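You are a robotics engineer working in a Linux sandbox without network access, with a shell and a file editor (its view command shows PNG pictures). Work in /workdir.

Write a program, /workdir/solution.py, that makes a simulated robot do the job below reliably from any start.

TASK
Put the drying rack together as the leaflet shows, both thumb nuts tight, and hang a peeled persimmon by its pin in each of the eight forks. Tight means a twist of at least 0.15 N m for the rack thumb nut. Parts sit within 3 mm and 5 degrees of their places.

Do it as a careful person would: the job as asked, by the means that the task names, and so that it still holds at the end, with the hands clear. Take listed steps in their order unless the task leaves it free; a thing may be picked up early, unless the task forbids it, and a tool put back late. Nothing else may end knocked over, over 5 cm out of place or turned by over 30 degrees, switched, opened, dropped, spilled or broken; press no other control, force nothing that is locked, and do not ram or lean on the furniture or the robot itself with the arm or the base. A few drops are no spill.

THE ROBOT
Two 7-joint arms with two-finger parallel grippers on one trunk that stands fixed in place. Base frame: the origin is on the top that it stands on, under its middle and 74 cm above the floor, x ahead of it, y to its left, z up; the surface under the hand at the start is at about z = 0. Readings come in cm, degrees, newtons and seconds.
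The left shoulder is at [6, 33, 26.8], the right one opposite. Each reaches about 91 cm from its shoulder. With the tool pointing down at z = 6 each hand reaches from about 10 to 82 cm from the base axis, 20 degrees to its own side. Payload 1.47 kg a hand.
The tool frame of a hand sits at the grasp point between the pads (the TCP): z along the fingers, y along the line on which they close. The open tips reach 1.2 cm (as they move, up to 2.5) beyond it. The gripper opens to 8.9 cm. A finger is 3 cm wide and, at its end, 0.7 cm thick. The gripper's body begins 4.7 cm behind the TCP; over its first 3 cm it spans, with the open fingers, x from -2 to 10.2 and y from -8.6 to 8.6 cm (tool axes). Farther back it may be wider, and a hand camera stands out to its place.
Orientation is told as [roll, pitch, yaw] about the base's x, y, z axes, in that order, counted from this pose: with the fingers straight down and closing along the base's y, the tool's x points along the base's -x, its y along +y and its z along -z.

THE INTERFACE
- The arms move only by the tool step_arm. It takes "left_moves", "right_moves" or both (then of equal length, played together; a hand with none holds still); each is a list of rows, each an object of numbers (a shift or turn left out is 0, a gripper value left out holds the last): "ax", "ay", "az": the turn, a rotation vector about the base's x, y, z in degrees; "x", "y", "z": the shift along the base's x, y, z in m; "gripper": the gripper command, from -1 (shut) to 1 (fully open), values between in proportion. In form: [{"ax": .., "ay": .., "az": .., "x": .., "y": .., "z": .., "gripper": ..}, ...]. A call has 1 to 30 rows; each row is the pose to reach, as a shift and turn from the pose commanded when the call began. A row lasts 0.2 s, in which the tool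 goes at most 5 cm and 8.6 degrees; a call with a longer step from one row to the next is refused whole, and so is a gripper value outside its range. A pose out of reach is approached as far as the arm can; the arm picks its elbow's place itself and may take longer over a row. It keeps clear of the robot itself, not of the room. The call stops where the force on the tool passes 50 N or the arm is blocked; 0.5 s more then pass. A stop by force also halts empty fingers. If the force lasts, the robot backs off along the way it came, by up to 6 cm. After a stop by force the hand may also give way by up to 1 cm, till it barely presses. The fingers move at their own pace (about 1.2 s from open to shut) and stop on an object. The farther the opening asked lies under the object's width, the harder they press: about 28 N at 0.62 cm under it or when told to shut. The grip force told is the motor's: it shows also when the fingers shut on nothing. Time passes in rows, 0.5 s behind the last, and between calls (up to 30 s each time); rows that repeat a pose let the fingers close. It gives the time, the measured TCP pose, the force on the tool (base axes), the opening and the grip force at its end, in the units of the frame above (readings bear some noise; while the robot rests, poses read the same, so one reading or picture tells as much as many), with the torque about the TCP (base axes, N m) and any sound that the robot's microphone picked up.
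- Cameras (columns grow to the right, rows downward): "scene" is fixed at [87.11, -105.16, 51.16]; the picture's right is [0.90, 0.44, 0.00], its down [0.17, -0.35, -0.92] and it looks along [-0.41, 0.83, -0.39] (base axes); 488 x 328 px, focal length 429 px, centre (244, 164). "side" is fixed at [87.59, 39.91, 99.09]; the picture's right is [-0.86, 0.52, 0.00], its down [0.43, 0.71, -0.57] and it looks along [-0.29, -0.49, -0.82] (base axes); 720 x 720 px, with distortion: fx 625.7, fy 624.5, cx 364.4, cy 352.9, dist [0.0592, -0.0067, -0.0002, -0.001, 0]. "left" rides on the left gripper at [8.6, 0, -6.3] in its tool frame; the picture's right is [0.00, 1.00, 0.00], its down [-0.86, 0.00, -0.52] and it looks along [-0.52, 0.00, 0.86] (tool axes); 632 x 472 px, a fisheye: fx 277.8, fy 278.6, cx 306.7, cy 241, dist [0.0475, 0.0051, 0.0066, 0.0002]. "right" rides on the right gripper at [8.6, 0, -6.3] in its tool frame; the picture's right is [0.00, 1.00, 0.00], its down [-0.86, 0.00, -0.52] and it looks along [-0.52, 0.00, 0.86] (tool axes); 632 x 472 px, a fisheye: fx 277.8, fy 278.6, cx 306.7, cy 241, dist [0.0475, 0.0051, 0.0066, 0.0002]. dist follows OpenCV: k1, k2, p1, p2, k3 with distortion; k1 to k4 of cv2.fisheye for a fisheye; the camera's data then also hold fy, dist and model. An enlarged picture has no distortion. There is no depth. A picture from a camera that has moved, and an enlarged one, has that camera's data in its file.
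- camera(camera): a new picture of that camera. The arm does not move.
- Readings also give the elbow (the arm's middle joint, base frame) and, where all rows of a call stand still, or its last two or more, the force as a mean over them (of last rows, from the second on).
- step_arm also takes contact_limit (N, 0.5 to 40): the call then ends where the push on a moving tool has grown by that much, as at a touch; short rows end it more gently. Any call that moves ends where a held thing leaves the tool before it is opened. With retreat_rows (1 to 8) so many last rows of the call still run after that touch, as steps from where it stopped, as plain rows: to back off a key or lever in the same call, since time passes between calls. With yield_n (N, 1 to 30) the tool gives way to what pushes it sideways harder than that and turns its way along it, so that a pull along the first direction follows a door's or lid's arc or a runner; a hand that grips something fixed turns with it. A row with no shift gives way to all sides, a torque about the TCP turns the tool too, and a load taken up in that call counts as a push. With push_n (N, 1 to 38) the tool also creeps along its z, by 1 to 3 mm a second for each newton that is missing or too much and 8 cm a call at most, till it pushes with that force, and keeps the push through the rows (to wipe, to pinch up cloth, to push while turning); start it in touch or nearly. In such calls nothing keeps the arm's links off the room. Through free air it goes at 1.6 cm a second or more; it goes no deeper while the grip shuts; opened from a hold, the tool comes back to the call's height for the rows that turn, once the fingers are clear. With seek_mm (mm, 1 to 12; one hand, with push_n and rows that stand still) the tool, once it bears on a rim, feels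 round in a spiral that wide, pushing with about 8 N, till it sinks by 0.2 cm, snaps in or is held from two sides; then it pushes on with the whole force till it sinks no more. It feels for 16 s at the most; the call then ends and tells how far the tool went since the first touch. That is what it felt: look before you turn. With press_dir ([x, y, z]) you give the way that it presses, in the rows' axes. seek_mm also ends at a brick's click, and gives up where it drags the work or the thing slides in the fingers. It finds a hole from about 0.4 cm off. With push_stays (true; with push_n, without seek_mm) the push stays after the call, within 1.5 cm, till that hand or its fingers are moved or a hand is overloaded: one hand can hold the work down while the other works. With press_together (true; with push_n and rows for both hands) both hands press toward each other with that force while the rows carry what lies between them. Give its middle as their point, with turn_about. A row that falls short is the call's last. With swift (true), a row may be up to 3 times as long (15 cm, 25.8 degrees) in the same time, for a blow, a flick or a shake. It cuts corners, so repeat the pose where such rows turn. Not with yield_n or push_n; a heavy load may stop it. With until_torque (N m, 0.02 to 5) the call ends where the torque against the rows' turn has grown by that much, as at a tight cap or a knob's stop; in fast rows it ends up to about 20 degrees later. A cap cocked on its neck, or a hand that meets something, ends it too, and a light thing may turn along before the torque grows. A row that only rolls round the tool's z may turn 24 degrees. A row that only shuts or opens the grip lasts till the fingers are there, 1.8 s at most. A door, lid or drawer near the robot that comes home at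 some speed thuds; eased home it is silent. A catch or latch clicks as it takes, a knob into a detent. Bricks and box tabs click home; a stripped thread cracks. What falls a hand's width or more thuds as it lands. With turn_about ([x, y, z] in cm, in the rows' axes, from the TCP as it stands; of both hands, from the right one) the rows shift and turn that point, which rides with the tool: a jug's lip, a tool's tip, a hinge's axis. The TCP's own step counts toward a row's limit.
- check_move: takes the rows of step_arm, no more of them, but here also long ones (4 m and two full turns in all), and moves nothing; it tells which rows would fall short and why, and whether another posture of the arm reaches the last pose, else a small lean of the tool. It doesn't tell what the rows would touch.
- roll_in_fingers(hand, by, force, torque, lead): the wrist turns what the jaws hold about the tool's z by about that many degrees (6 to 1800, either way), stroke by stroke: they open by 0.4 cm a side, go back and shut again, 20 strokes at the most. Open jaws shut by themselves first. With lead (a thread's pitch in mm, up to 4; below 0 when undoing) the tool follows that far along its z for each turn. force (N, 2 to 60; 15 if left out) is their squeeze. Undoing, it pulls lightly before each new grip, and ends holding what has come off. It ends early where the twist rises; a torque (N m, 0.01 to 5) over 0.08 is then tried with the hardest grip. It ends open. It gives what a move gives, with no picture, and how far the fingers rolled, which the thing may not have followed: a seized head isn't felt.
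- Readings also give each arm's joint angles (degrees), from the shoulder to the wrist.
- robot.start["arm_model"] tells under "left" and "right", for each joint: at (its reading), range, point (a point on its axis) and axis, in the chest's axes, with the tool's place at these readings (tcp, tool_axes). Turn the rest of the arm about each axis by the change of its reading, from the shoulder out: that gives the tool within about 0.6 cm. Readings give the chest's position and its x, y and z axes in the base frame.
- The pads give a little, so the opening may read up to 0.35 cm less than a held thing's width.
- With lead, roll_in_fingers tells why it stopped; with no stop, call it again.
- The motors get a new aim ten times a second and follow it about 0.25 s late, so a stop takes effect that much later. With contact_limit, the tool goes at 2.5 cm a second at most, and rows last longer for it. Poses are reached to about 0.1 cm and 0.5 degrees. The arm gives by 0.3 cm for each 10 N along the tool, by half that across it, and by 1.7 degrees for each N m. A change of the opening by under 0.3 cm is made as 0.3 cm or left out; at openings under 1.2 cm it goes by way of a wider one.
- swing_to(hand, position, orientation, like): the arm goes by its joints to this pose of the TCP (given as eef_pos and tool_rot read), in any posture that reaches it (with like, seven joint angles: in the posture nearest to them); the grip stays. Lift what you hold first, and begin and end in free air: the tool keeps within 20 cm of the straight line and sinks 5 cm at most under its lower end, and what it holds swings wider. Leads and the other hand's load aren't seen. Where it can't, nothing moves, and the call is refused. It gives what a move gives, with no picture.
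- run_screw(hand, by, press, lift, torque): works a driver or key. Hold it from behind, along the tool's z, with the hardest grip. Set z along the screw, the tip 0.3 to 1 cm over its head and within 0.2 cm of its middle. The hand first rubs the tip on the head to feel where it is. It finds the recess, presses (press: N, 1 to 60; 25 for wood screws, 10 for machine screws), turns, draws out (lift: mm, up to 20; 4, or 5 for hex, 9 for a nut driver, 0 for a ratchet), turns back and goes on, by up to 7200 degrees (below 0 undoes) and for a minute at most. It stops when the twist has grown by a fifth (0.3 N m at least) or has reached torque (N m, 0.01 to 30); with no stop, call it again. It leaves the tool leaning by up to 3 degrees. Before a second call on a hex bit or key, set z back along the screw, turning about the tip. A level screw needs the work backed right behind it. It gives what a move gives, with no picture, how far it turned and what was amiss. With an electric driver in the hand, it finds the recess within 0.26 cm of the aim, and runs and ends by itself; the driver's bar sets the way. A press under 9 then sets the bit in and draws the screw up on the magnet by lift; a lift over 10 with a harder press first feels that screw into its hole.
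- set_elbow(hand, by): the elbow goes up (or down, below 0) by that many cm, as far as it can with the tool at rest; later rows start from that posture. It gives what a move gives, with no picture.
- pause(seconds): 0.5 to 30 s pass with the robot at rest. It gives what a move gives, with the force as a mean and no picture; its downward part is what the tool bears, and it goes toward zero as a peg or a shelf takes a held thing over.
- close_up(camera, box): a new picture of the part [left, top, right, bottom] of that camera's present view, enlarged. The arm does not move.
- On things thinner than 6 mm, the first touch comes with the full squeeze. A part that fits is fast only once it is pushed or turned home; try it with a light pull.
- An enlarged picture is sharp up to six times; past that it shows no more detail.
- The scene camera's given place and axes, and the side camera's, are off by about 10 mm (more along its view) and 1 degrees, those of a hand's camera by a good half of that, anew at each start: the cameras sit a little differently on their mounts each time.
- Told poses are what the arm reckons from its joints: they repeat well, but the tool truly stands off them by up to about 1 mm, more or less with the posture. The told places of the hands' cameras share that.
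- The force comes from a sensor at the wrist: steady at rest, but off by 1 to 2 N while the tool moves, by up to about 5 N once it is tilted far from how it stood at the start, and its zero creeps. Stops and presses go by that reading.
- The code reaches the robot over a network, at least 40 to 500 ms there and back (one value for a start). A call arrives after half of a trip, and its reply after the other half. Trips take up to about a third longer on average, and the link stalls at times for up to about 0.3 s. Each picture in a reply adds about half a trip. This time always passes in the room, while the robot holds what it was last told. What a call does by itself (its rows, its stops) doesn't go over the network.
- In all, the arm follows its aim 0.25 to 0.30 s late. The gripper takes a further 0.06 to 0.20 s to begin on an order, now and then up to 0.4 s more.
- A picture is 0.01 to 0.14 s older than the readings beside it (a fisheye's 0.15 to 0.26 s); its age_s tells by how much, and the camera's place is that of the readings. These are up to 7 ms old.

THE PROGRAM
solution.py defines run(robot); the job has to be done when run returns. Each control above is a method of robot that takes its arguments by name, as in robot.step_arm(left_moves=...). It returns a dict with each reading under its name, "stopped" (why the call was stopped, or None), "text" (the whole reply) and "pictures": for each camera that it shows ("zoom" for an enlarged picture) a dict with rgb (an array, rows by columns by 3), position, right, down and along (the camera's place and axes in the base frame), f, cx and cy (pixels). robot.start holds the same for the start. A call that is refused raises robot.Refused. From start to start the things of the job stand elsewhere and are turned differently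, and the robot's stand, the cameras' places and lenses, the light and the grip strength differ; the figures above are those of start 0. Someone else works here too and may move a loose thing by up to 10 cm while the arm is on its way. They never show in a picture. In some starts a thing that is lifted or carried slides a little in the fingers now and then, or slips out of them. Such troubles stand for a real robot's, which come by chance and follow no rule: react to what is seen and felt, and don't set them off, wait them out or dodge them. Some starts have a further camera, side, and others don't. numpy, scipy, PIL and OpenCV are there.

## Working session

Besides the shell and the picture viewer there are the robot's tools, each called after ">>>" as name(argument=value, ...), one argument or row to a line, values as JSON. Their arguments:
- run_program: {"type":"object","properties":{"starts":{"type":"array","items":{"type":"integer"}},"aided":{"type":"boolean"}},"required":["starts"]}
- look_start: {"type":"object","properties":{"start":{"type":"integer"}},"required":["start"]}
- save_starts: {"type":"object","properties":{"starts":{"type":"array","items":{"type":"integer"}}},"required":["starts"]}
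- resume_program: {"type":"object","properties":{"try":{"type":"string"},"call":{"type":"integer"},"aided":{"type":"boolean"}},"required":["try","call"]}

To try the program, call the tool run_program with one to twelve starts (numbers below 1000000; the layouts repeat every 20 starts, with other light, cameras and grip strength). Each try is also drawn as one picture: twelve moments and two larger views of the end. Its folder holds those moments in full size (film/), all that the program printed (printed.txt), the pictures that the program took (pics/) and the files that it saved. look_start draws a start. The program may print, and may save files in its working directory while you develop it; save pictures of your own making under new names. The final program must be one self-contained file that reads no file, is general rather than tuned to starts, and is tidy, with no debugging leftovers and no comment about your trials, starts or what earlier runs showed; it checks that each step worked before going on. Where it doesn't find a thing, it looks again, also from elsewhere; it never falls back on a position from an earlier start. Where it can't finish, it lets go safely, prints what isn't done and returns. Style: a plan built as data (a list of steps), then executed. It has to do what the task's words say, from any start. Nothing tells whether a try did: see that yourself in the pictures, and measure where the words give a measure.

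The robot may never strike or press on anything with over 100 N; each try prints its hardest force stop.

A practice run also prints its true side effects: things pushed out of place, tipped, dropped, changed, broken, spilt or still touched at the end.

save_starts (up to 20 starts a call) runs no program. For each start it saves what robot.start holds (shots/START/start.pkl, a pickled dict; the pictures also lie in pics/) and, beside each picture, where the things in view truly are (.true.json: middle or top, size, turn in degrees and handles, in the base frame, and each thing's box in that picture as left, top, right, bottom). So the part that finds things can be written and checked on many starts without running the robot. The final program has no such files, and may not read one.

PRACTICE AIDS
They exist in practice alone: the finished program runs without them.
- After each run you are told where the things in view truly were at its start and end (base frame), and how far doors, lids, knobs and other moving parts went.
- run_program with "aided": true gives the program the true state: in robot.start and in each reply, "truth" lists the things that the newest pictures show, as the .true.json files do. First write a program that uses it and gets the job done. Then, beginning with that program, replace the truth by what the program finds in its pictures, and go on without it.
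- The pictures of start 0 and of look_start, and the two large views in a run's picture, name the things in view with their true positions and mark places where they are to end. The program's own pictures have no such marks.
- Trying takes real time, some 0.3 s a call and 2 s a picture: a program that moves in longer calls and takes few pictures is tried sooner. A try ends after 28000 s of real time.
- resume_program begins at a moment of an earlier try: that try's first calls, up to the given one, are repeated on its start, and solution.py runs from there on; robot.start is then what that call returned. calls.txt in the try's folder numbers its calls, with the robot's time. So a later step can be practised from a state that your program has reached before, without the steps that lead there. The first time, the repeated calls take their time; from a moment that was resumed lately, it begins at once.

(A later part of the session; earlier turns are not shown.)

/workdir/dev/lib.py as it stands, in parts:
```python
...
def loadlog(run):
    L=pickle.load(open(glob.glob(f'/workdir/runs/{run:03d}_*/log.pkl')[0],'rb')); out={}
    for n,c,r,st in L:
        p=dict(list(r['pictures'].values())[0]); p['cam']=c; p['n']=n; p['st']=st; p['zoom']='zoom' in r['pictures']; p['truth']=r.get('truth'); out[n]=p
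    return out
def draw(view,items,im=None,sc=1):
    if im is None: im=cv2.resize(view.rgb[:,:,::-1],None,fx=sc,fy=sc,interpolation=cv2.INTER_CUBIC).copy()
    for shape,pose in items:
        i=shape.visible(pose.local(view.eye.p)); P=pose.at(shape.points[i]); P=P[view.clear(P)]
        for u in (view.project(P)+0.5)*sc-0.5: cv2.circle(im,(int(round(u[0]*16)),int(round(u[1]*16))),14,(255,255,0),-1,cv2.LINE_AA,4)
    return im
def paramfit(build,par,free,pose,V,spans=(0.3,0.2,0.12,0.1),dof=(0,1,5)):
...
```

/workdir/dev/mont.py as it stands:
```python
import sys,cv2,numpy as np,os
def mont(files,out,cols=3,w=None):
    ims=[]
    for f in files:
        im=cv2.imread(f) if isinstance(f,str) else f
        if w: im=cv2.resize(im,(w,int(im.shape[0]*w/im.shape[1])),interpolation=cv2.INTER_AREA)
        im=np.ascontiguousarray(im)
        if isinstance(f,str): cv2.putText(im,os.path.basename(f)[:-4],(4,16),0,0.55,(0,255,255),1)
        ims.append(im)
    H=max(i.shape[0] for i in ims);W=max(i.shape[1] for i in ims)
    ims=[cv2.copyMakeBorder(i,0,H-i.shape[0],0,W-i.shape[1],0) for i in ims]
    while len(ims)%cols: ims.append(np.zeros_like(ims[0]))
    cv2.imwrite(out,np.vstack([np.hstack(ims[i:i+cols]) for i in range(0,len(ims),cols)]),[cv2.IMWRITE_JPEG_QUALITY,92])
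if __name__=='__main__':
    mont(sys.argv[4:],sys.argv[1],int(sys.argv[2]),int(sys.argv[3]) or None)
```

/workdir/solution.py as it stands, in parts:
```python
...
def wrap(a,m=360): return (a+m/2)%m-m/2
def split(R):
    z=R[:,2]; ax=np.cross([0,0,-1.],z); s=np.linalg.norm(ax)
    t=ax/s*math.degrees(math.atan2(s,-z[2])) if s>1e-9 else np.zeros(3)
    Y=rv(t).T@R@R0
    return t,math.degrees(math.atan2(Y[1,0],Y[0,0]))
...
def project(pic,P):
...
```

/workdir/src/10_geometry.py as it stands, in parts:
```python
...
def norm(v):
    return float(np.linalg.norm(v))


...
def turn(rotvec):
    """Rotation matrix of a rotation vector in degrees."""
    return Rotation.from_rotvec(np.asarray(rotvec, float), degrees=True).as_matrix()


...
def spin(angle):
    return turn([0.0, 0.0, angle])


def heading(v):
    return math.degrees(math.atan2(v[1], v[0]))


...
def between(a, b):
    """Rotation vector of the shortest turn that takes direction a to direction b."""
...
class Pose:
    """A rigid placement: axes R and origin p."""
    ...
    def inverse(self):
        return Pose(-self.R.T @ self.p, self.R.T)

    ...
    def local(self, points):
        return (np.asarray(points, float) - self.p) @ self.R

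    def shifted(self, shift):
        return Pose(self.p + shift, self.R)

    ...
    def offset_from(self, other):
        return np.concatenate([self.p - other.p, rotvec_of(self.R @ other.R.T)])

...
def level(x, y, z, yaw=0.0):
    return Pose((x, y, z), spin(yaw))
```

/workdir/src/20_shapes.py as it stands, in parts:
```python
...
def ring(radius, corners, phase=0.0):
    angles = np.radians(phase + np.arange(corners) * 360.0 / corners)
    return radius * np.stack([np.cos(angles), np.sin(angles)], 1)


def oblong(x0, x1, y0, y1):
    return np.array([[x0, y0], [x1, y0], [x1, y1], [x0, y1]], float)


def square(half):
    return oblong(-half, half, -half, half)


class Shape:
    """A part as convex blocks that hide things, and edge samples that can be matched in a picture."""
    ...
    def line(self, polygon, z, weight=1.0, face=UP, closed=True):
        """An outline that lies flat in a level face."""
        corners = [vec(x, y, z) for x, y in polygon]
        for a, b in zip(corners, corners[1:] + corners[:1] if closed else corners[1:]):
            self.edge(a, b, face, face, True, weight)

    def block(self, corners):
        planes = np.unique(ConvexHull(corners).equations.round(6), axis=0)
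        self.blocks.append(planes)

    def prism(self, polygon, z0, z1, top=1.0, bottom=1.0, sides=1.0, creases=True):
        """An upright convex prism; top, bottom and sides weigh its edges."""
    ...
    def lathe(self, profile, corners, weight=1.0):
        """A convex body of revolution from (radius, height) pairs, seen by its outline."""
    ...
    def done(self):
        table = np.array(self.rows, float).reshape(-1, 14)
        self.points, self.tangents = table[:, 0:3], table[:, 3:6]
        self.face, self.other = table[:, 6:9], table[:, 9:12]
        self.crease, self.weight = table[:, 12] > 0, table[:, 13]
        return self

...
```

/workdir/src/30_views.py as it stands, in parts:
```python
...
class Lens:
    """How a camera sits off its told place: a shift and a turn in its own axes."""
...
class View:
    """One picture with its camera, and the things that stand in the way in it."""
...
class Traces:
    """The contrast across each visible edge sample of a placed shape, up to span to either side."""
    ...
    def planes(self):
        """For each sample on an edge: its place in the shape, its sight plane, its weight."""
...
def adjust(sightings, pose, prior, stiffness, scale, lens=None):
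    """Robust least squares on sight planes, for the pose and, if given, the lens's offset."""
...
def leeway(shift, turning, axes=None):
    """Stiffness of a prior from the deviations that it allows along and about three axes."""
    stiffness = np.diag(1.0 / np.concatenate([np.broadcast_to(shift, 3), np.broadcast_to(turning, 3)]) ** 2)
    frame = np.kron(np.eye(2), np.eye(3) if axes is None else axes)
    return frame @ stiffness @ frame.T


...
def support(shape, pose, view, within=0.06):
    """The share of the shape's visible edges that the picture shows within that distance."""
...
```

View /tmp/v/m.jpg

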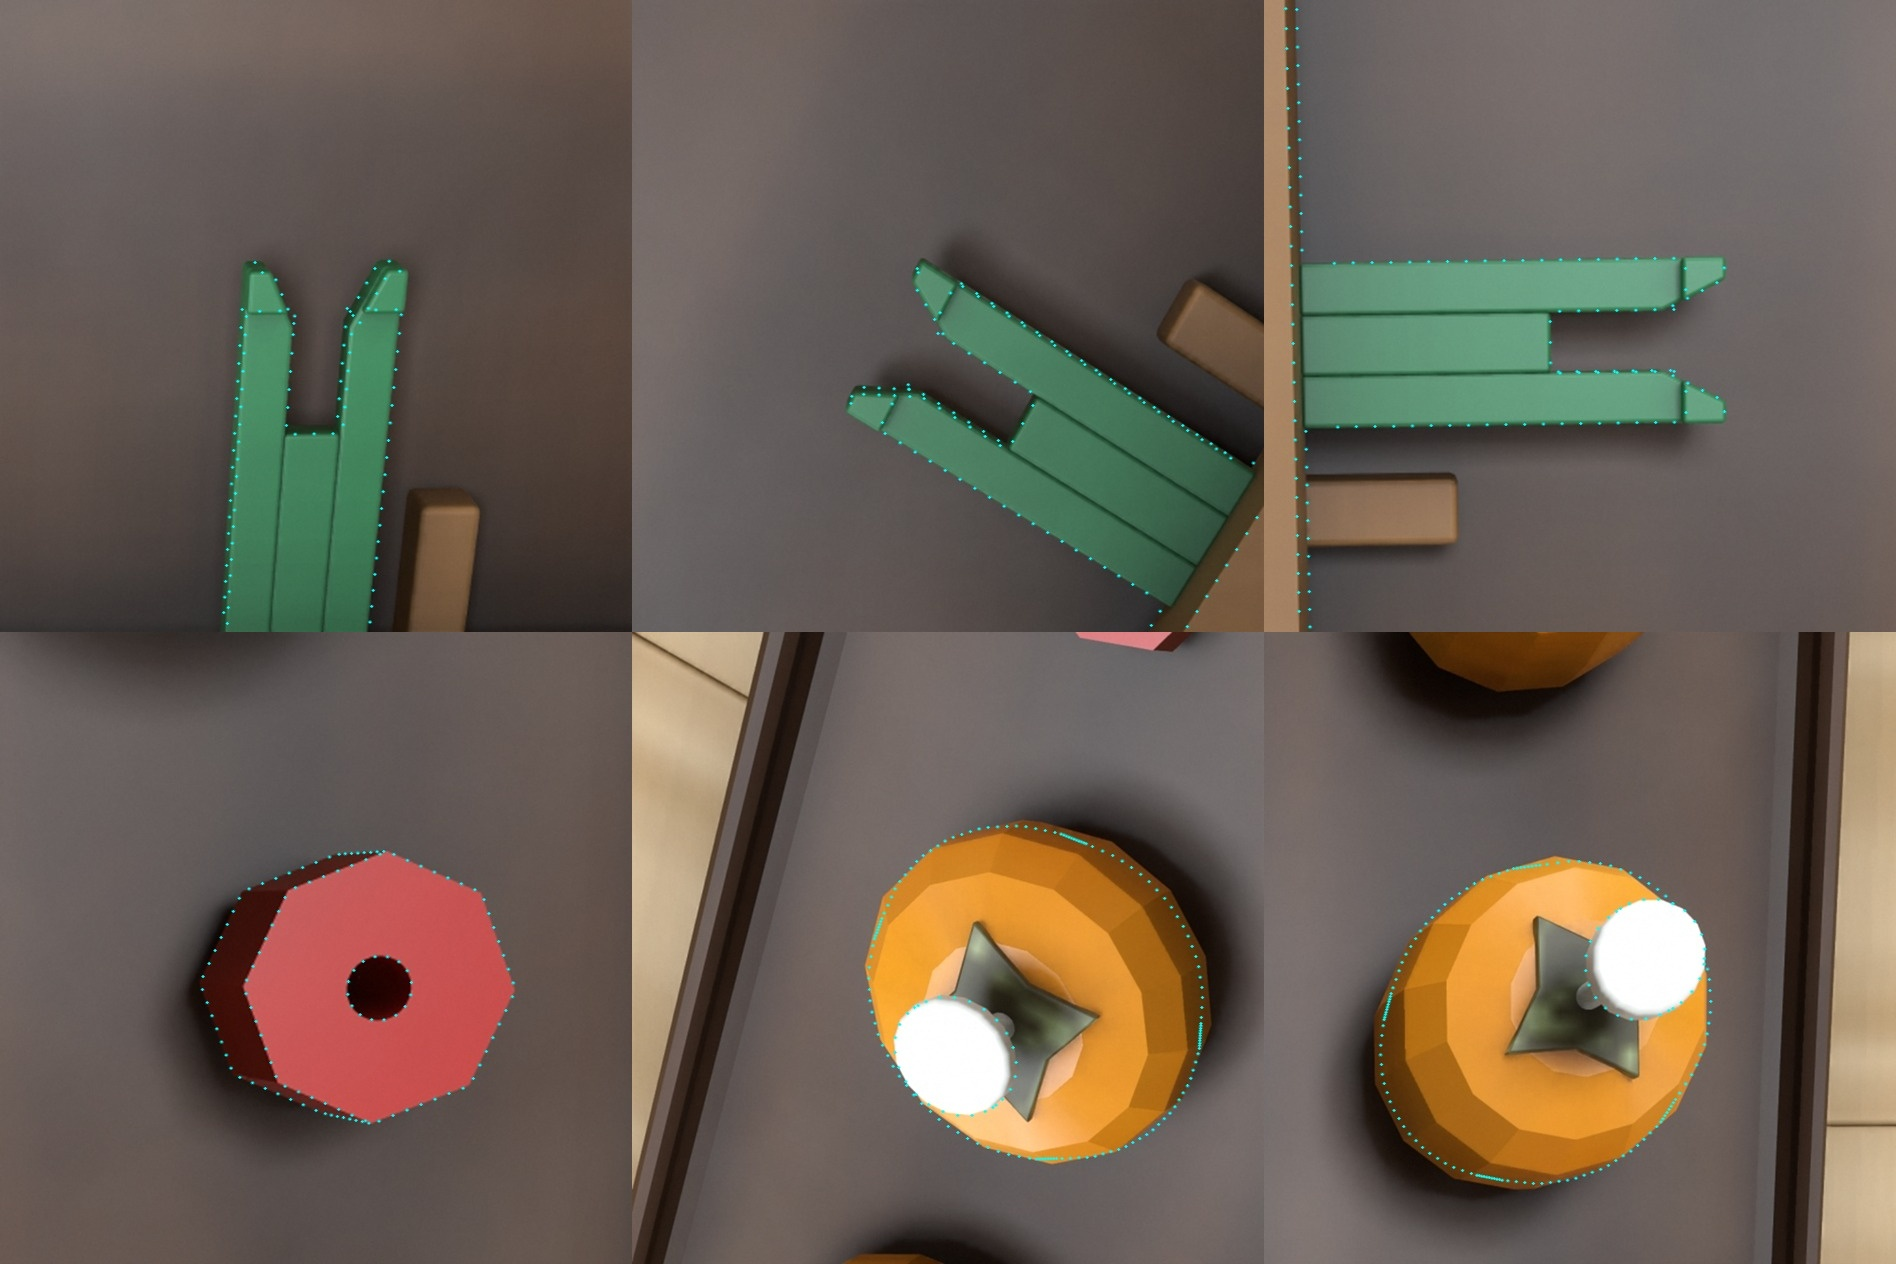

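```bash
cd /workdir && cat > /tmp/a.py <<'E'
exec(open('/workdir/dev/lib.py').read())
L=loadlog(5)
lens=Lens(); lens.offset=Pose([-0.39,-0.23,-0.19],turn([0.3,-0.17,0.45]))
def fruit_shape(r,z0,z1,sr,zc,r0,r1,r2,r3,r4,r5,h1,h2,h3,h4,h5):
    s=Shape(0.1537); s.prism(ring(r,16),z0,z1,creases=False); s.prism(ring(sr,12),zc,z0,top=0,bottom=0)
    s.lathe([(r0,0),(r1,h1),(r2,h2),(r3,h3),(r4,h4),(r5,h5)],14); s.done(); 
    s.crease[s.points[:,2]<5]=np.abs(s.tangents[s.points[:,2]<5,2])<0.01
    return s
V=[View(L[n],lens) for n in (37,43,49,56,62)]
par=dict(r=.8,z0=6.2,z1=6.5,sr=.2,zc=4.8,r0=1.2,r1=2.2,r2=2.65,r3=2.6,r4=2.1,r5=1.1,h1=0.7,h2=2.0,h3=3.1,h4=4.1,h5=4.55)
par,pose=paramfit(fruit_shape,par,[k for k in par if k not in('zc','r0')],level(54.17,15.42,0.5,-10),V,dof=(0,1,5),spans=(.4,.3,.2,.12,.1))
ims=[draw(V[i],[(fruit_shape(**par),pose)]) for i in (2,3)]
# right lens
def base_shape():
    s=Shape(0.3)
    s.prism(oblong(-14,14,-7.5,7.5),0,2,top=0,bottom=0,sides=0)
    for k in (-1,1):
        s.line(oblong(-13,13,k*2.41,k*6.79),2.04)
        s.prism(square(1.74)+[k*8,0],2,4.79,top=1,bottom=0,sides=1)
        s.line(square(1.055)+[k*8,0],4.79,2)
    return s.done()
B=base_shape(); lr=Lens(); R=[p for p in L.values() if p['cam']=='right']; print([(p['n'],p['zoom']) for p in R])
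F=fruit_shape(**par)
objs=[(B,level(51.8,-4.53,0,176))]+[(F,level(x,y,.5,a)) for x,y,a in ((62.5,-46.2,90),(62.5,-38,127),(53.5,-46.2,-159),(53.5,-38,-122),(53.5,-29.8,-85))]
V=[View(p,lr) for p in R]
class Comp: pass
S=Shape(0.2); parts=[]
for s,p in objs:
    for row in s.rows: S.rows.append([*p.at(row[:3]),*(p.R@row[3:6]),*(p.R@row[6:9]),*(p.R@row[9:12]),row[12] and (s is B),row[13]])
    for b in s.blocks:
        n=b[:,:3]@p.R.T; S.blocks.append(np.c_[n,b[:,3]-n@p.p])
S.done(); pose=Pose()
for span in (1.2,1.0,0.8,0.6,0.4,0.25,0.15):
    pose=adjust([(v,Traces(v,S,pose,span).planes()) for v in V],pose,Pose(),leeway([.01,.01,0.01],[0.01,0.01,.01]),span,lr)
    print(pose.offset_from(Pose()),lr.offset.offset_from(Pose()))
def post_shape(h,zt,r,zs,ho,hz):
    s=Shape(0.1537); s.prism(square(h),0,zt,bottom=0); s.prism(ring(r,16),zt,zs,creases=False,bottom=0); s.prism(square(ho),0,hz,bottom=0); return s.done()
par=dict(h=1,zt=10.6,r=.28,zs=13.2,ho=1.6,hz=2)
par,pose=paramfit(post_shape,par,list(par),level(41.5,-42.5,0.5,90),[v for v,p in zip(V,R) if p['zoom']],spans=(.6,.4,.3,.2,.12,.1))
ims+=[draw(V[i],[(post_shape(**par),pose)]) for i in (2,5,11)]
ims.append(cv2.imread('runs/003_start1/pics/039_zoom.png'))
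mont(ims,'/tmp/v/m.jpg',3,560)
E
python3 /tmp/a.py
```

```text
{'r': 0.801, 'z0': 6.478, 'z1': 6.461, 'sr': 0.213, 'r1': 2.067, 'r2': 2.61, 'r3': 2.562, 'r4': 2.108, 'r5': 1.199, 'h1': 0.308, 'h2': 1.411, 'h3': 3.135, 'h4': 3.955, 'h5': 4.332} [54.166 15.414  0.5  ] -1.03 med 0.013 1540
[(66, False), (67, True), (68, True), (70, False), (71, True), (72, True), (75, False), (76, True), (77, True), (79, False), (80, True), (81, True)]
[ 0.062 -0.078  0.01  -0.068 -0.     0.003] [-0.254 -0.279  0.333  0.096  0.354  0.041]
[ 0.042 -0.067  0.019 -0.007 -0.066  0.002] [-0.223 -0.184  0.529  0.418  0.327 -0.052]
[ 0.034 -0.057  0.03   0.01  -0.094  0.002] [-0.204 -0.057  0.592  0.666  0.303 -0.079]
[ 0.035 -0.056  0.037  0.008 -0.083  0.003] [-0.198 -0.023  0.6    0.729  0.296 -0.087]
[ 0.034 -0.055  0.039  0.003 -0.068  0.002] [-0.188 -0.022  0.598  0.728  0.283 -0.094]
[ 0.035 -0.051  0.035 -0.008 -0.056 -0.003] [-0.156 -0.024  0.604  0.727  0.233 -0.112]
[ 0.034 -0.047  0.036 -0.01  -0.044 -0.005] [-0.144 -0.039  0.609  0.706  0.213 -0.12 ]
{'h': 0.966, 'zt': 10.532, 'r': 0.291, 'zs': 13.195, 'ho': 1.566, 'hz': 2.057} [ 41.528 -42.536   0.5  ] 89.9 med 0.009 1770
```

View /tmp/v/m.jpg

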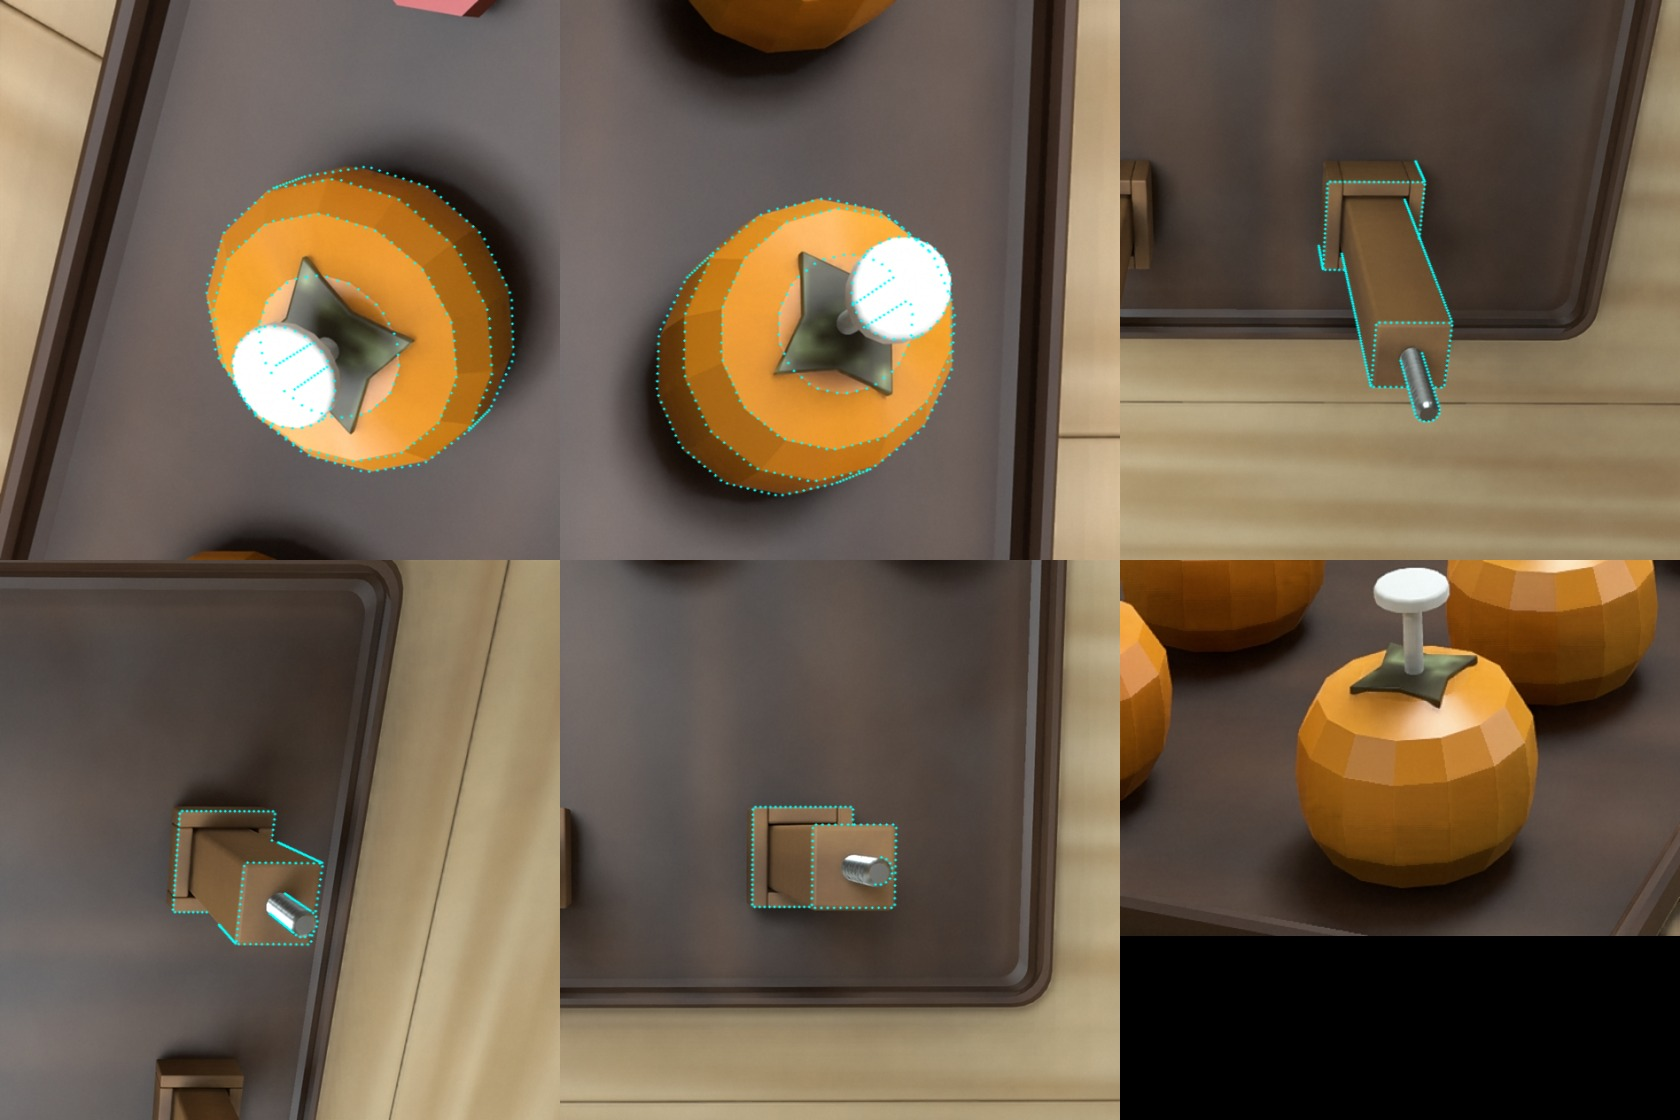

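```bash
cd /workdir && cat > src/25_parts.py <<'E'
# --------------------------------------------------------------------- parts

TRAY_FLOOR, TRAY_RIM = 0.5, 1.5
BASE_TOP, SOCKET_TOP, POST_PITCH = 2.0, 4.8, 8.0
POST_WOOD, POST_LENGTH, POST_WIDTH = 10.6, 13.2, 2.0
RAIL_THICK, RAIL_WIDTH, RAIL_SEAT = 1.6, 2.4, BASE_TOP + POST_WOOD
FORK_PLACES, FORK_TOP, FORK_LIP, FORK_SEAT, FORK_TIP = (-12.0, -4.0, 4.0, 12.0), 0.5, 0.75, 4.55, 6.1
NUT_HEIGHT, NUT_BOSS, NUT_FLATS, NUT_PITCH_MM = 1.9, 0.6, 2.6, 1.0
FRUIT_HEIGHT, FRUIT_SHOULDER, FRUIT_MIDDLE, FRUIT_RADIUS = 6.5, 4.5, 2.2, 2.65
HEAD_WIDTH, HEAD_THICK = 1.6, 0.3


def base_shape():
    shape = Shape(0.5)
    shape.prism(oblong(-14, 14, -7.5, 7.5), 0, BASE_TOP, top=0, bottom=0, sides=0)
    for side in (-1, 1):
        shape.line(oblong(-13, 13, side * 2.41, side * 6.79), BASE_TOP + 0.04)
        shape.prism(square(1.74) + [side * POST_PITCH, 0], BASE_TOP, SOCKET_TOP, bottom=0)
        shape.line(square(1.055) + [side * POST_PITCH, 0], SOCKET_TOP - 0.01, 2.0)
    return shape.done()


def post_shape():
    shape = Shape(0.25)
    shape.prism(square(0.97), 0.03, POST_WOOD - 0.05)
    shape.prism(ring(0.295, 12), POST_WOOD - 0.05, POST_LENGTH, bottom=0, creases=False)
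    return shape.done()


def rail_shape():
    shape = Shape(0.35)
    shape.prism(oblong(-13.48, 13.48, -1.19, 1.19), 0, RAIL_THICK, bottom=0.5)
    for side in (-1, 1):
        shape.line(ring(0.395, 12) + [side * POST_PITCH, 0], RAIL_THICK, 2.0)
        for place in FORK_PLACES:
            shape.prism(oblong(-0.94, 0.94, 1.2, 4.09) * side + [place, 0], 0.03, FORK_TOP, top=0, bottom=0, sides=0)
            shape.line(np.array([[-0.35, 4.09], [0.35, 4.09]]) * side + [place, 0], FORK_TOP, closed=False)
            for hand in (-1, 1):
                prong = np.array([[0.35, 1.2], [0.94, 1.2], [0.94, 6.07], [0.7, 6.07], [0.35, 5.4]]) * [hand, 1]
                shape.prism(prong[::hand] * side + [place, 0], 0.03, FORK_TOP, sides=0, creases=False)
    return shape.done()


def nut_shape():
    shape = Shape(0.15)
    shape.prism(ring(1.405, 8, 22.5), NUT_BOSS, NUT_HEIGHT)
    shape.prism(ring(0.8, 16), 0, NUT_BOSS, top=0, bottom=0.5, sides=0.5, creases=False)
    shape.line(ring(0.335, 12), NUT_HEIGHT)
    return shape.done()


def fruit_shape():
    shape = Shape(0.3)
    shape.lathe([(1.4, 0), (2.05, 0.32), (2.58, 1.4), (2.54, 3.13), (2.08, 3.96), (1.18, 4.34)], 20, 0.4)
    shape.prism(ring(0.2, 10), FRUIT_SHOULDER, FRUIT_HEIGHT - HEAD_THICK, top=0, bottom=0)
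    shape.prism(ring(0.785, 24), FRUIT_HEIGHT - HEAD_THICK + 0.03, FRUIT_HEIGHT - 0.02, 2.0, 2.0, 2.0, creases=False)
    return shape.done()


BASE, POST, RAIL, NUT, FRUIT = base_shape(), post_shape(), rail_shape(), nut_shape(), fruit_shape()


E
cat > src/40_arms.py <<'E'
# ---------------------------------------------------------------------- arms

SHOULDERS = {"left": vec(6.0, 33.0, 26.8), "right": vec(6.0, -33.0, 26.8)}
WRIST_BACK, WRIST_ASIDE, ARM_SPAN = 24.7, 7.6, 64.9
FULL_OPENING, TWIST_LIMIT = 8.9, 150.0
CAMERA_AT = vec(8.6, 0.0, -6.3)


class Trouble(Exception):
    """A step didn't work out; the message says how."""


def tip_reach(opening):
    """How far the finger tips stand beyond the TCP; the fingers swing on 5.5 cm links."""
    return math.sqrt(5.5 ** 2 - (opening / 2 - 0.9) ** 2) - 3.0


def tool_axes(yaw, lean=(0.0, 0.0, 0.0)):
    return turn(lean) @ spin(yaw) @ TOOL_DOWN


def yaw_and_lean(axes):
    lean = between(-UP, axes[:, 2])
    return heading((turn(-lean) @ axes @ TOOL_DOWN)[:, 0]), lean


def hand_boxes(opening):
    """The hand as boxes in the tool frame: (x0, x1, y0, y1, z0, z1)."""
    tip, pad = tip_reach(opening), opening / 2
    boxes = [(-3.8, 3.8, -5.2, 5.2, -16.0, -6.3), (3.0, 10.4, -2.2, 2.2, -10.5, -4.7), (-4.6, 4.6, -4.6, 4.6, -26.0, -16.0)]
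    for side in (-1, 1):
        for half, inner, outer, z0, z1 in ((1.5, 0.0, 0.75, -2.6, 0.0), (1.5, 0.0, 1.9, -4.6, -2.6), (2.0, 0.3, 4.1, -9.0, -4.6)):
            ys = sorted((side * (pad + inner), side * (pad + outer)))
            boxes.append((-half, half, *ys, tip + z0, tip + z1))
    return boxes


def box_corners(box):
    return np.array(list(itertools.product(box[0:2], box[2:4], box[4:6])))


def hand_screen(opening):
    shape = Shape(1.0)
    for box in hand_boxes(opening):
        if not box[0] < CAMERA_AT[0] < box[1]:
            shape.block(box_corners(box))
    return shape.done()


class Link:
    """The robot, with its newest readings."""

    def __init__(self, robot):
        self.robot = robot
        self.readings = robot.start

    def call(self, control, **arguments):
        try:
            reply = getattr(self.robot, control)(**arguments)
        except self.robot.Refused as refusal:
            raise Trouble(f"{control} was refused: {refusal}") from None
        if "left_eef_pos" in reply:
            self.readings = reply
        return reply


class Arm:
    """One arm with its gripper and camera."""

    def __init__(self, link, name):
        self.link, self.name = link, name
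        self.shoulder = SHOULDERS[name]
        self.lens = Lens()
        self.optics = link.robot.start["pictures"][name]
        self.mount = self.pose.inverse() @ View(self.optics, self.lens).told

    def read(self, what):
        return self.link.readings[f"{self.name}_{what}"]

    @property
    def pose(self):
        return Pose(self.read("eef_pos"), Rotation.from_euler("xyz", self.read("tool_rot"), degrees=True).as_matrix() @ TOOL_DOWN)

    @property
    def opening(self):
        return float(self.read("opening"))

    @property
    def force(self):
        return np.array(self.read("contact_force"), float)

    def neutral_yaw(self, p):
        """The yaw at which the last joint is in the middle of its range."""
        return heading(p - self.shoulder) + 180.0

    def twist(self, pose):
        return wrap(yaw_and_lean(pose.R)[0] - self.neutral_yaw(pose.p))

    def spare_reach(self, pose):
        along = pose.R[:, 2]
        wrist = pose.p - WRIST_BACK * along - self.shoulder
        depth = wrist @ along
        return ARM_SPAN - math.hypot(depth, norm(wrist - depth * along) - WRIST_ASIDE)

    def reaches(self, pose, spare=0.7):
        return self.spare_reach(pose) > spare and abs(self.twist(pose)) < TWIST_LIMIT

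    def route(self, start, goal, stride):
        """Poses from start to goal that never take the last joint past its stop."""
        (_, lean0), (_, lean1) = yaw_and_lean(start.R), yaw_and_lean(goal.R)
        yaw0, yaw1 = (self.neutral_yaw(pose.p) + self.twist(pose) for pose in (start, goal))
        count = max(1, math.ceil(norm(goal.p - start.p) / stride), math.ceil((abs(yaw1 - yaw0) + norm(lean1 - lean0)) / 7.5))
        return [Pose(start.p + share * (goal.p - start.p), tool_axes(yaw0 + share * (yaw1 - yaw0), lean0 + share * (lean1 - lean0)))
                for share in np.arange(1, count + 1) / count]

    def step(self, twists, opening=None, **options):
        rows = []
        for twist in twists:
            row = dict(zip(("x", "y", "z", "ax", "ay", "az"), map(float, np.asarray(twist) * [0.01, 0.01, 0.01, 1, 1, 1])))
            if opening is not None:
                row["gripper"] = float(np.clip(2 * opening / FULL_OPENING - 1, -1, 1))
            rows.append(row)
        return self.link.call("step_arm", **{f"{self.name}_moves": rows}, **options)["stopped"]

    def move(self, *goals, stride=3.5, rest=1, **options):
        """Goes through the goals in turn. Gives why it was stopped, or None."""
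        poses = [self.pose]
        for goal in goals:
            poses += self.route(poses[-1], goal, stride)
        poses += [poses[-1]] * rest
        for first in range(0, len(poses) - 1, 22):
            stopped = self.step([pose.offset_from(poses[first]) for pose in poses[first + 1:first + 23]], **options)
            if stopped:
                return stopped
        return None

    def shift(self, by, **options):
        return self.move(self.pose.shifted(np.asarray(by, float)), **options)

    def grip(self, opening):
        self.step([np.zeros(6)], opening)

    def wait(self, seconds=0.5):
        self.link.call("pause", seconds=seconds)

    def screens(self):
        return [(hand_screen(self.opening), self.pose)]

    def wide_view(self):
        picture = self.link.call("camera", camera=self.name)["pictures"][self.name]
        return View(picture, self.lens, self.screens())

    def close_view(self, points, border=1.0):
        """An enlarged picture of the given points with some room about them."""
        whole = View(self.optics, self.lens)
        whole.told = self.pose @ self.mount
        points = np.asarray(points, float).reshape(-1, 3)
        pixels = whole.project(points)
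        room = border * whole.focal[0] / np.linalg.norm(points - whole.eye.p, axis=1).min()
        low, high = pixels.min(0) - room, pixels.max(0) + room
        half = float(np.clip((high - low).max() / 2, 45, 200))
        middle = np.clip((low + high) / 2, half, whole.size - half)
        box = [int(v) for v in (*(middle - half), *(middle + half))]
        picture = self.link.call("close_up", camera=self.name, box=box)["pictures"]["zoom"]
        return View(picture, self.lens, self.screens())

    def unfold(self, position):
        """Swings to the position with the elbow up and the last joint mid-range."""
        outward = heading(position - self.shoulder)
        first_joint = -outward if self.name == "left" else outward
        self.link.call("swing_to", hand=self.name, position=[float(v) for v in position],
                       orientation=[0.0, 0.0, float(wrap(outward + 180.0))], like=[first_joint, 0, 0, 110, 0, 75, 0])


E
cat > dev/devtools.py <<'E'
import pickle as _pk
np.set_printoptions(suppress=True,precision=2,linewidth=200)
LOG=[]; NCALL=[0]; TRUTH={}
_call=Link.call
def _logged(self,control,**a):
    r=_call(self,control,**a); NCALL[0]+=1
    if r.get('pictures'): LOG.append((NCALL[0],a.get('camera'),r,{k:v for k,v in self.readings.items() if k not in('pictures','truth')}))
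    if r.get('truth'): TRUTH['now']=r['truth']
    extra=[l for l in r['text'].split('\n') if not l.startswith(('left_','right_','left joints','right joints','chest','time_s'))]
    if control not in('camera','close_up') and (extra or r.get('stopped')): print('   [%d %s]'%(NCALL[0],control),' | '.join(extra)[:400])
    return r
Link.call=_logged
def show(a,tag=''):
    print(NCALL[0],tag,a.name[0],a.read('eef_pos'),a.read('tool_rot'),'F',a.read('contact_force'),'T',a.read('ft_torque'),'o',a.opening,'g',a.read('gripper_force'),'q',[round(q) for q in a.read('joint angles')])
def dump(): _pk.dump(LOG,open('log.pkl','wb'))
def fixed(link,cam,P,half):
    v=View(link.robot.start['pictures'][cam] if cam in link.robot.start['pictures'] else link.call('camera',camera=cam)['pictures'][cam],Lens()); u=np.clip(v.project(np.array(P,float)),half,v.size-half)
    return link.call('close_up',camera=cam,box=[int(x) for x in (*(u-half),*(u+half))])
def truth(name): return [t for t in TRUTH.get('now',[]) if name in t['name']]
E
cat > dev/e3.py <<'E'
def run(robot):
    link=Link(robot); L=Arm(link,'left'); R=Arm(link,'right')
    L.lens.offset=Pose([-0.39,-0.23,-0.19],turn([0.3,-0.17,0.45])); R.lens.offset=Pose([-0.15,-0.03,0.6],turn([0.72,0.23,-0.11]))
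    R.move(Pose([42,-40,36],R.pose.R)); L.move(Pose([42,25,36],L.pose.R))
    R.unfold(vec(45,-40,36)); L.unfold(vec(45,35,36))
    # gripper shape
    for yaw in (-58+180,32+180):
      for o in (8.9,3):
        R.move(Pose([58,-45,22],tool_axes(yaw))); R.grip(o); fixed(link,'scene',[58,-45,32],110)
    R.wide_view()
    # tip depth on the bare table
    for o in (8.9,6,3.5,1.6,0):
        R.move(Pose([52,-18.5,14],tool_axes(90))); R.grip(o); R.move(Pose([52,-18.5,3.3],tool_axes(90)),rest=2)
        s=R.shift([0,0,-2.5],stride=0.1,contact_limit=3); R.wait(); show(R,f'touch {o} {tip_reach(R.opening):.2f}')
        R.shift([0,0,2])
    # small moves
    R.move(Pose([52,-18.5,14],tool_axes(180)),rest=3); show(R)
    for d in ([.03,0,0],[.03,0,0],[.05,0,0],[-.05,0,0],[-.1,0,0],[0,.05,0],[0,-.05,0],[0,-.1,0]):
        p=R.pose; R.step([[*d,0,0,0]]*2); print(d,R.pose.offset_from(p))
    for d in ([.2,0,0],[-.2,0,0],[0,.3,0],[0,-.3,0],[0,0,.3],[0,0,-.3]):
        p=R.pose; R.step([[0,0,0,*d]]*2); print(d,R.pose.offset_from(p))
    # post
    R.grip(4); R.move(Pose([45,-33,22],tool_axes(180)),Pose([41.5,-33.5,19],tool_axes(180)),rest=3)
    post=level(41.5,-33.5,0.5,90)
    v=R.close_view(post.at([[0,0,0],[0,0,13]]),2); post=fit(POST,post,[v],leeway([1,1,.05],[1,1,5])); print(post.p,post.yaw,post.tilt,support(POST,post,v))
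    g=Pose(post.at([0,0,POST_WOOD-2.2+2.5]),tool_axes(post.yaw+90))
    R.move(g.shifted(5*UP),g,stride=1.5,rest=3); show(R,'at'); R.grip(0); show(R,'shut')
    R.shift([0,0,4],stride=1); show(R,'lift')
    held=g.inverse()@post
    v=R.close_view((R.pose@held).at([[0,0,0],[0,0,13]]),2); q=fit(POST,R.pose@held,[v],leeway([1,.1,1],[1,3,1])); print('inhand',(R.pose.inverse()@q).offset_from(held),support(POST,q,v)); held=R.pose.inverse()@q
    base=level(51.8,-4.5,0,176)
    def goal(z): return base@level(8,0,z,-90)@held.inverse()
    R.move(R.pose.shifted(4*UP),goal(8.5),goal(5.6),rest=3); show(R,'over')
    for k in range(3):
        v=R.close_view(np.vstack([(R.pose@held).at([[0,0,0],[0,0,8]]),base.at([[8,7,2],[8,-7,2],[13,0,2]])]),1)
        q=fit(POST,R.pose@held,[v],leeway([1,.1,1],[1,3,1])); print('inhand',(R.pose.inverse()@q).offset_from(held),support(POST,q,v)); held=R.pose.inverse()@q
        v.screens.append((POST,q)); base=fit(BASE,base,[v],leeway([1,1,.05],[.1,.1,2])); print('base',base.p,base.yaw,support(BASE,base,v))
        print('err',(base@level(8,0,5.1,-90)).offset_from(q))
        R.move(goal(5.1),rest=2)
    print('err',(base@level(8,0,5.1,-90)).offset_from(R.pose@held))
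    R.shift([0,0,-3.6],stride=0.2,contact_limit=4); R.wait(); show(R,'down'); print('foot',base.local((R.pose@held).p))
    fixed(link,'side',base.at([8,0,8]),50)
    dump()
E
cat > dev/mk.sh <<'E'
#!/bin/sh
cd /workdir; if [ -z "$1" ]; then cat src/*.py > solution.py; else cat src/*.py dev/devtools.py "$@" > solution.py; fi; python3 -m py_compile solution.py
E
chmod +x dev/mk.sh; dev/mk.sh dev/e3.py
```

```text
(no output)
```

>>> run_program(
  starts=[2],
  aided=true,
)

```text
start 2: the program ran to its end; ended at 131 s after 82 calls; force stops 0; side effects: gam post1 is still touched; picture: runs/006_start2/film.png
truly, at the start (base frame, cm): drying rack base middle [51.8, -4.5, 2.4], turned 176.0 degrees; rack post middle [41.5, -42.5, 7.1], turned 90.0 degrees; rack post middle [41.5, -33.5, 7.1], turned 90.0 degrees; fork rail middle [52.0, 27.4, 2.3], turned -179.0 degrees; peeled persimmon middle [62.5, -46.2, 3.8], turned 90.0 degrees; peeled persimmon middle [62.5, -38.0, 3.8], turned 127.0 degrees; peeled persimmon middle [66.8, -21.9, 3.3], turned 14.0 degrees; peeled persimmon middle [53.5, -46.2, 3.8], turned -159.0 degrees; peeled persimmon middle [53.5, -38.0, 3.8], turned -122.0 degrees; peeled persimmon middle [53.5, -29.8, 3.8], turned -85.0 degrees; peeled persimmon middle [62.7, 15.5, 3.8], turned -47.0 degrees; peeled persimmon middle [54.2, 15.4, 3.8], turned -10.0 degrees; rack thumb nut middle [47.7, 14.1, 1.5], turned -91.0 degrees; rack thumb nut middle [39.6, 12.3, 1.5], turned -151.0 degrees; fork rail tray middle [52.1, 22.4, 0.8], turned 91.0 degrees; drying rack leaflet middle [24.2, -6.5, 13.3], turned 92.0 degrees
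truly, at the end (base frame, cm): drying rack base middle [51.8, -4.5, 2.4], turned 176.0 degrees; rack post middle [41.5, -42.5, 7.1], turned 90.0 degrees; rack post middle [43.8, -4.0, 8.6], turned 86.0 degrees; fork rail middle [52.0, 27.4, 2.3], turned -179.0 degrees; peeled persimmon middle [62.5, -46.2, 3.8], turned 90.0 degrees; peeled persimmon middle [62.5, -38.0, 3.8], turned 127.0 degrees; peeled persimmon middle [66.8, -21.9, 3.3], turned 14.0 degrees; peeled persimmon middle [53.5, -46.2, 3.8], turned -159.0 degrees; peeled persimmon middle [53.5, -38.0, 3.8], turned -122.0 degrees; peeled persimmon middle [53.5, -29.8, 3.8], turned -85.0 degrees; peeled persimmon middle [62.7, 15.5, 3.8], turned -47.0 degrees; peeled persimmon middle [54.2, 15.4, 3.8], turned -10.0 degrees; rack thumb nut middle [47.7, 14.1, 1.5], turned -91.0 degrees; rack thumb nut middle [39.6, 12.3, 1.5], turned -151.0 degrees; drying rack leaflet middle [24.2, -6.5, 13.3], turned 92.0 degrees; fork rail tray middle [52.1, 22.4, 0.8], turned 91.0 degrees
ool got
49 touch 0 2.43 r [52.03, -18.46, 2.45] [0.0, 0.0, 90.2] F [-0.1, 0.3, 0.6] T [-0.03, -0.01, -0.01] o 0.0 g 22.3 q [11, 22, 7, 126, -5, 32, 111]
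51  r [52.04, -18.51, 14.01] [-0.1, 0.0, 179.7] F [0.1, 0.0, 0.2] T [0.01, 0.01, 0.0] o 0.0 g 23.0 q [0, 9, 18, 122, -4, 50, 20]
[0.03, 0, 0] [0. 0. 0. 0. 0. 0.]
[0.03, 0, 0] [0. 0. 0. 0. 0. 0.]
[0.05, 0, 0] [ 0.08 -0.09 -0.01  0.    0.    0.  ]
[-0.05, 0, 0] [-0.01  0.    0.    0.    0.    0.  ]
[-0.1, 0, 0] [-0.16  0.04  0.    0.    0.    0.  ]
[0, 0.05, 0] [ 0.01  0.01 -0.01  0.    0.    0.  ]
[0, -0.05, 0] [0.   0.   0.01 0.   0.   0.  ]
[0, -0.1, 0] [ 0.03 -0.12 -0.02  0.    0.    0.  ]
[0.2, 0, 0] [-0.01  0.    0.    0.    0.    0.  ]
[-0.2, 0, 0] [0.   0.01 0.   0.   0.   0.  ]
[0, 0.3, 0] [ 0.02  0.    0.   -0.3   0.4   0.  ]
[0, -0.3, 0] [-0.02 -0.02 -0.01  0.3  -0.4  -0.  ]
[0, 0, 0.3] [0.01 0.01 0.   0.   0.   0.  ]
[0, 0, -0.3] [0. 0. 0. 0. 0. 0.]
[ 41.54 -33.53   0.53] 90.19917728975548 0.12366092629260626 0.6068371510831158
69 at r [41.57, -33.52, 11.43] [-0.1, 0.2, -179.8] F [-0.4, 0.6, 0.4] T [-0.08, -0.06, 0.0] o 4.0 g 0.0 q [-9, -12, 8, 150, 2, 41, -3]
70 shut r [41.58, -33.52, 11.43] [-0.1, 0.2, -179.8] F [0.0, 0.2, 0.2] T [-0.04, -0.01, 0.0] o 2.0 g 28.1 q [-9, -12, 8, 150, 2, 41, -3]
71 lift r [41.55, -33.54, 15.48] [-0.1, 0.2, -179.8] F [-0.2, 0.3, -0.5] T [-0.04, -0.05, -0.01] o 2.0 g 28.2 q [-8, -17, 7, 147, 3, 50, -3]
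inhand [-0.11 -0.04  0.09  0.08  0.31  0.1 ] 0.7434951607865853
73 over r [44.0, -3.91, 16.57] [0.1, -0.2, 176.2] F [-0.5, 0.4, 0.3] T [-0.05, -0.07, 0.0] o 2.0 g 27.4 q [7, 7, 31, 121, -4, 54, 44]
inhand [ 0.06  0.02 -0.26 -0.11 -0.76  0.05] 0.5566735900571554
base [51.79 -4.56  0.07] 176.12739182804012 0.6218427811508099
err [-0.09 -0.11 -0.67  0.1  -0.73  0.08]
inhand [ 0.03  0.   -0.    0.04 -0.06 -0.06] 0.6046915833032175
base [51.81 -4.56  0.07] 176.161137923458 0.5992101735063536
err [-0.02  0.1   0.03  0.18 -0.1   0.05]
inhand [ 0.    0.01  0.01 -0.02  0.17 -0.07] 0.6081097375024743
base [51.81 -4.57  0.08] 176.1404554461364 0.6146252868098366
err [ 0.07  0.03  0.1   0.19  0.06 -0.04]
err [-0.12 -0.06 -0.02 -0.51  0.2  -0.04]
   [80 step_arm] stopped in row 17 (right hand): the force on the tool changed by as much as was asked; the commanded pose now lies on the row's line, as far along as the tool got
81 down r [43.83, -4.07, 12.95] [-0.5, 0.6, 176.2] F [-0.3, 0.1, 0.6] T [-0.03, -0.05, 0.0] o 2.0 g 27.9 q [8, 9, 30, 125, -6, 47, 46]
foot [ 7.91 -0.05  2.13]
```

```bash
cd /workdir; grep touch runs/006*/printed.txt | cut -c1-160; cd runs/006*/pics; ls *zoom.png | tr '\n' ' '; f=($(ls *zoom.png)); python3 /workdir/dev/mont.py /tmp/v/m.jpg 4 470 ${f[0]} ${f[1]} ${f[2]} ${f[3]} ${f[4]} ${f[5]} ${f[8]} ${f[9]}
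```

```text
25 touch 8.9 1.21 r [52.03, -18.49, 1.25] [0.1, 0.0, 89.8] F [0.0, -0.1, 1.0] T [0.02, -0.04, -0.01] o 8.88 g 0.0 q [8, 24, 10, 126, -8, 31, 113]
31 touch 6 2.08 r [52.07, -18.49, 2.13] [0.1, 0.1, 89.8] F [-0.1, 0.4, 0.9] T [-0.05, -0.03, -0.01] o 6.0 g 0.2 q [8, 23, 9, 126, -6, 32, 112]
37 touch 3.5 2.44 r [52.07, -18.46, 2.48] [0.1, 0.0, 90.2] F [-0.4, -0.1, 0.6] T [0.02, -0.05, 0.0] o 3.48 g 0.0 q [9, 22, 8, 126, -6, 33, 111]
43 touch 1.6 2.50 r [52.06, -18.45, 2.56] [-0.1, 0.0, 89.8] F [0.1, 0.0, 0.5] T [-0.01, 0.03, 0.0] o 1.6 g 0.1 q [10, 22, 7, 126, -5, 32, 112]
49 touch 0 2.43 r [52.03, -18.46, 2.45] [0.0, 0.0, 90.2] F [-0.1, 0.3, 0.6] T [-0.03, -0.01, -0.01] o 0.0 g 22.3 q [11, 22, 7, 126, -5, 32, 111]
013_zoom.png 016_zoom.png 020_zoom.png 023_zoom.png 085_zoom.png 090_zoom.png 093_zoom.png 095_zoom.png 097_zoom.png 102_zoom.png 
```

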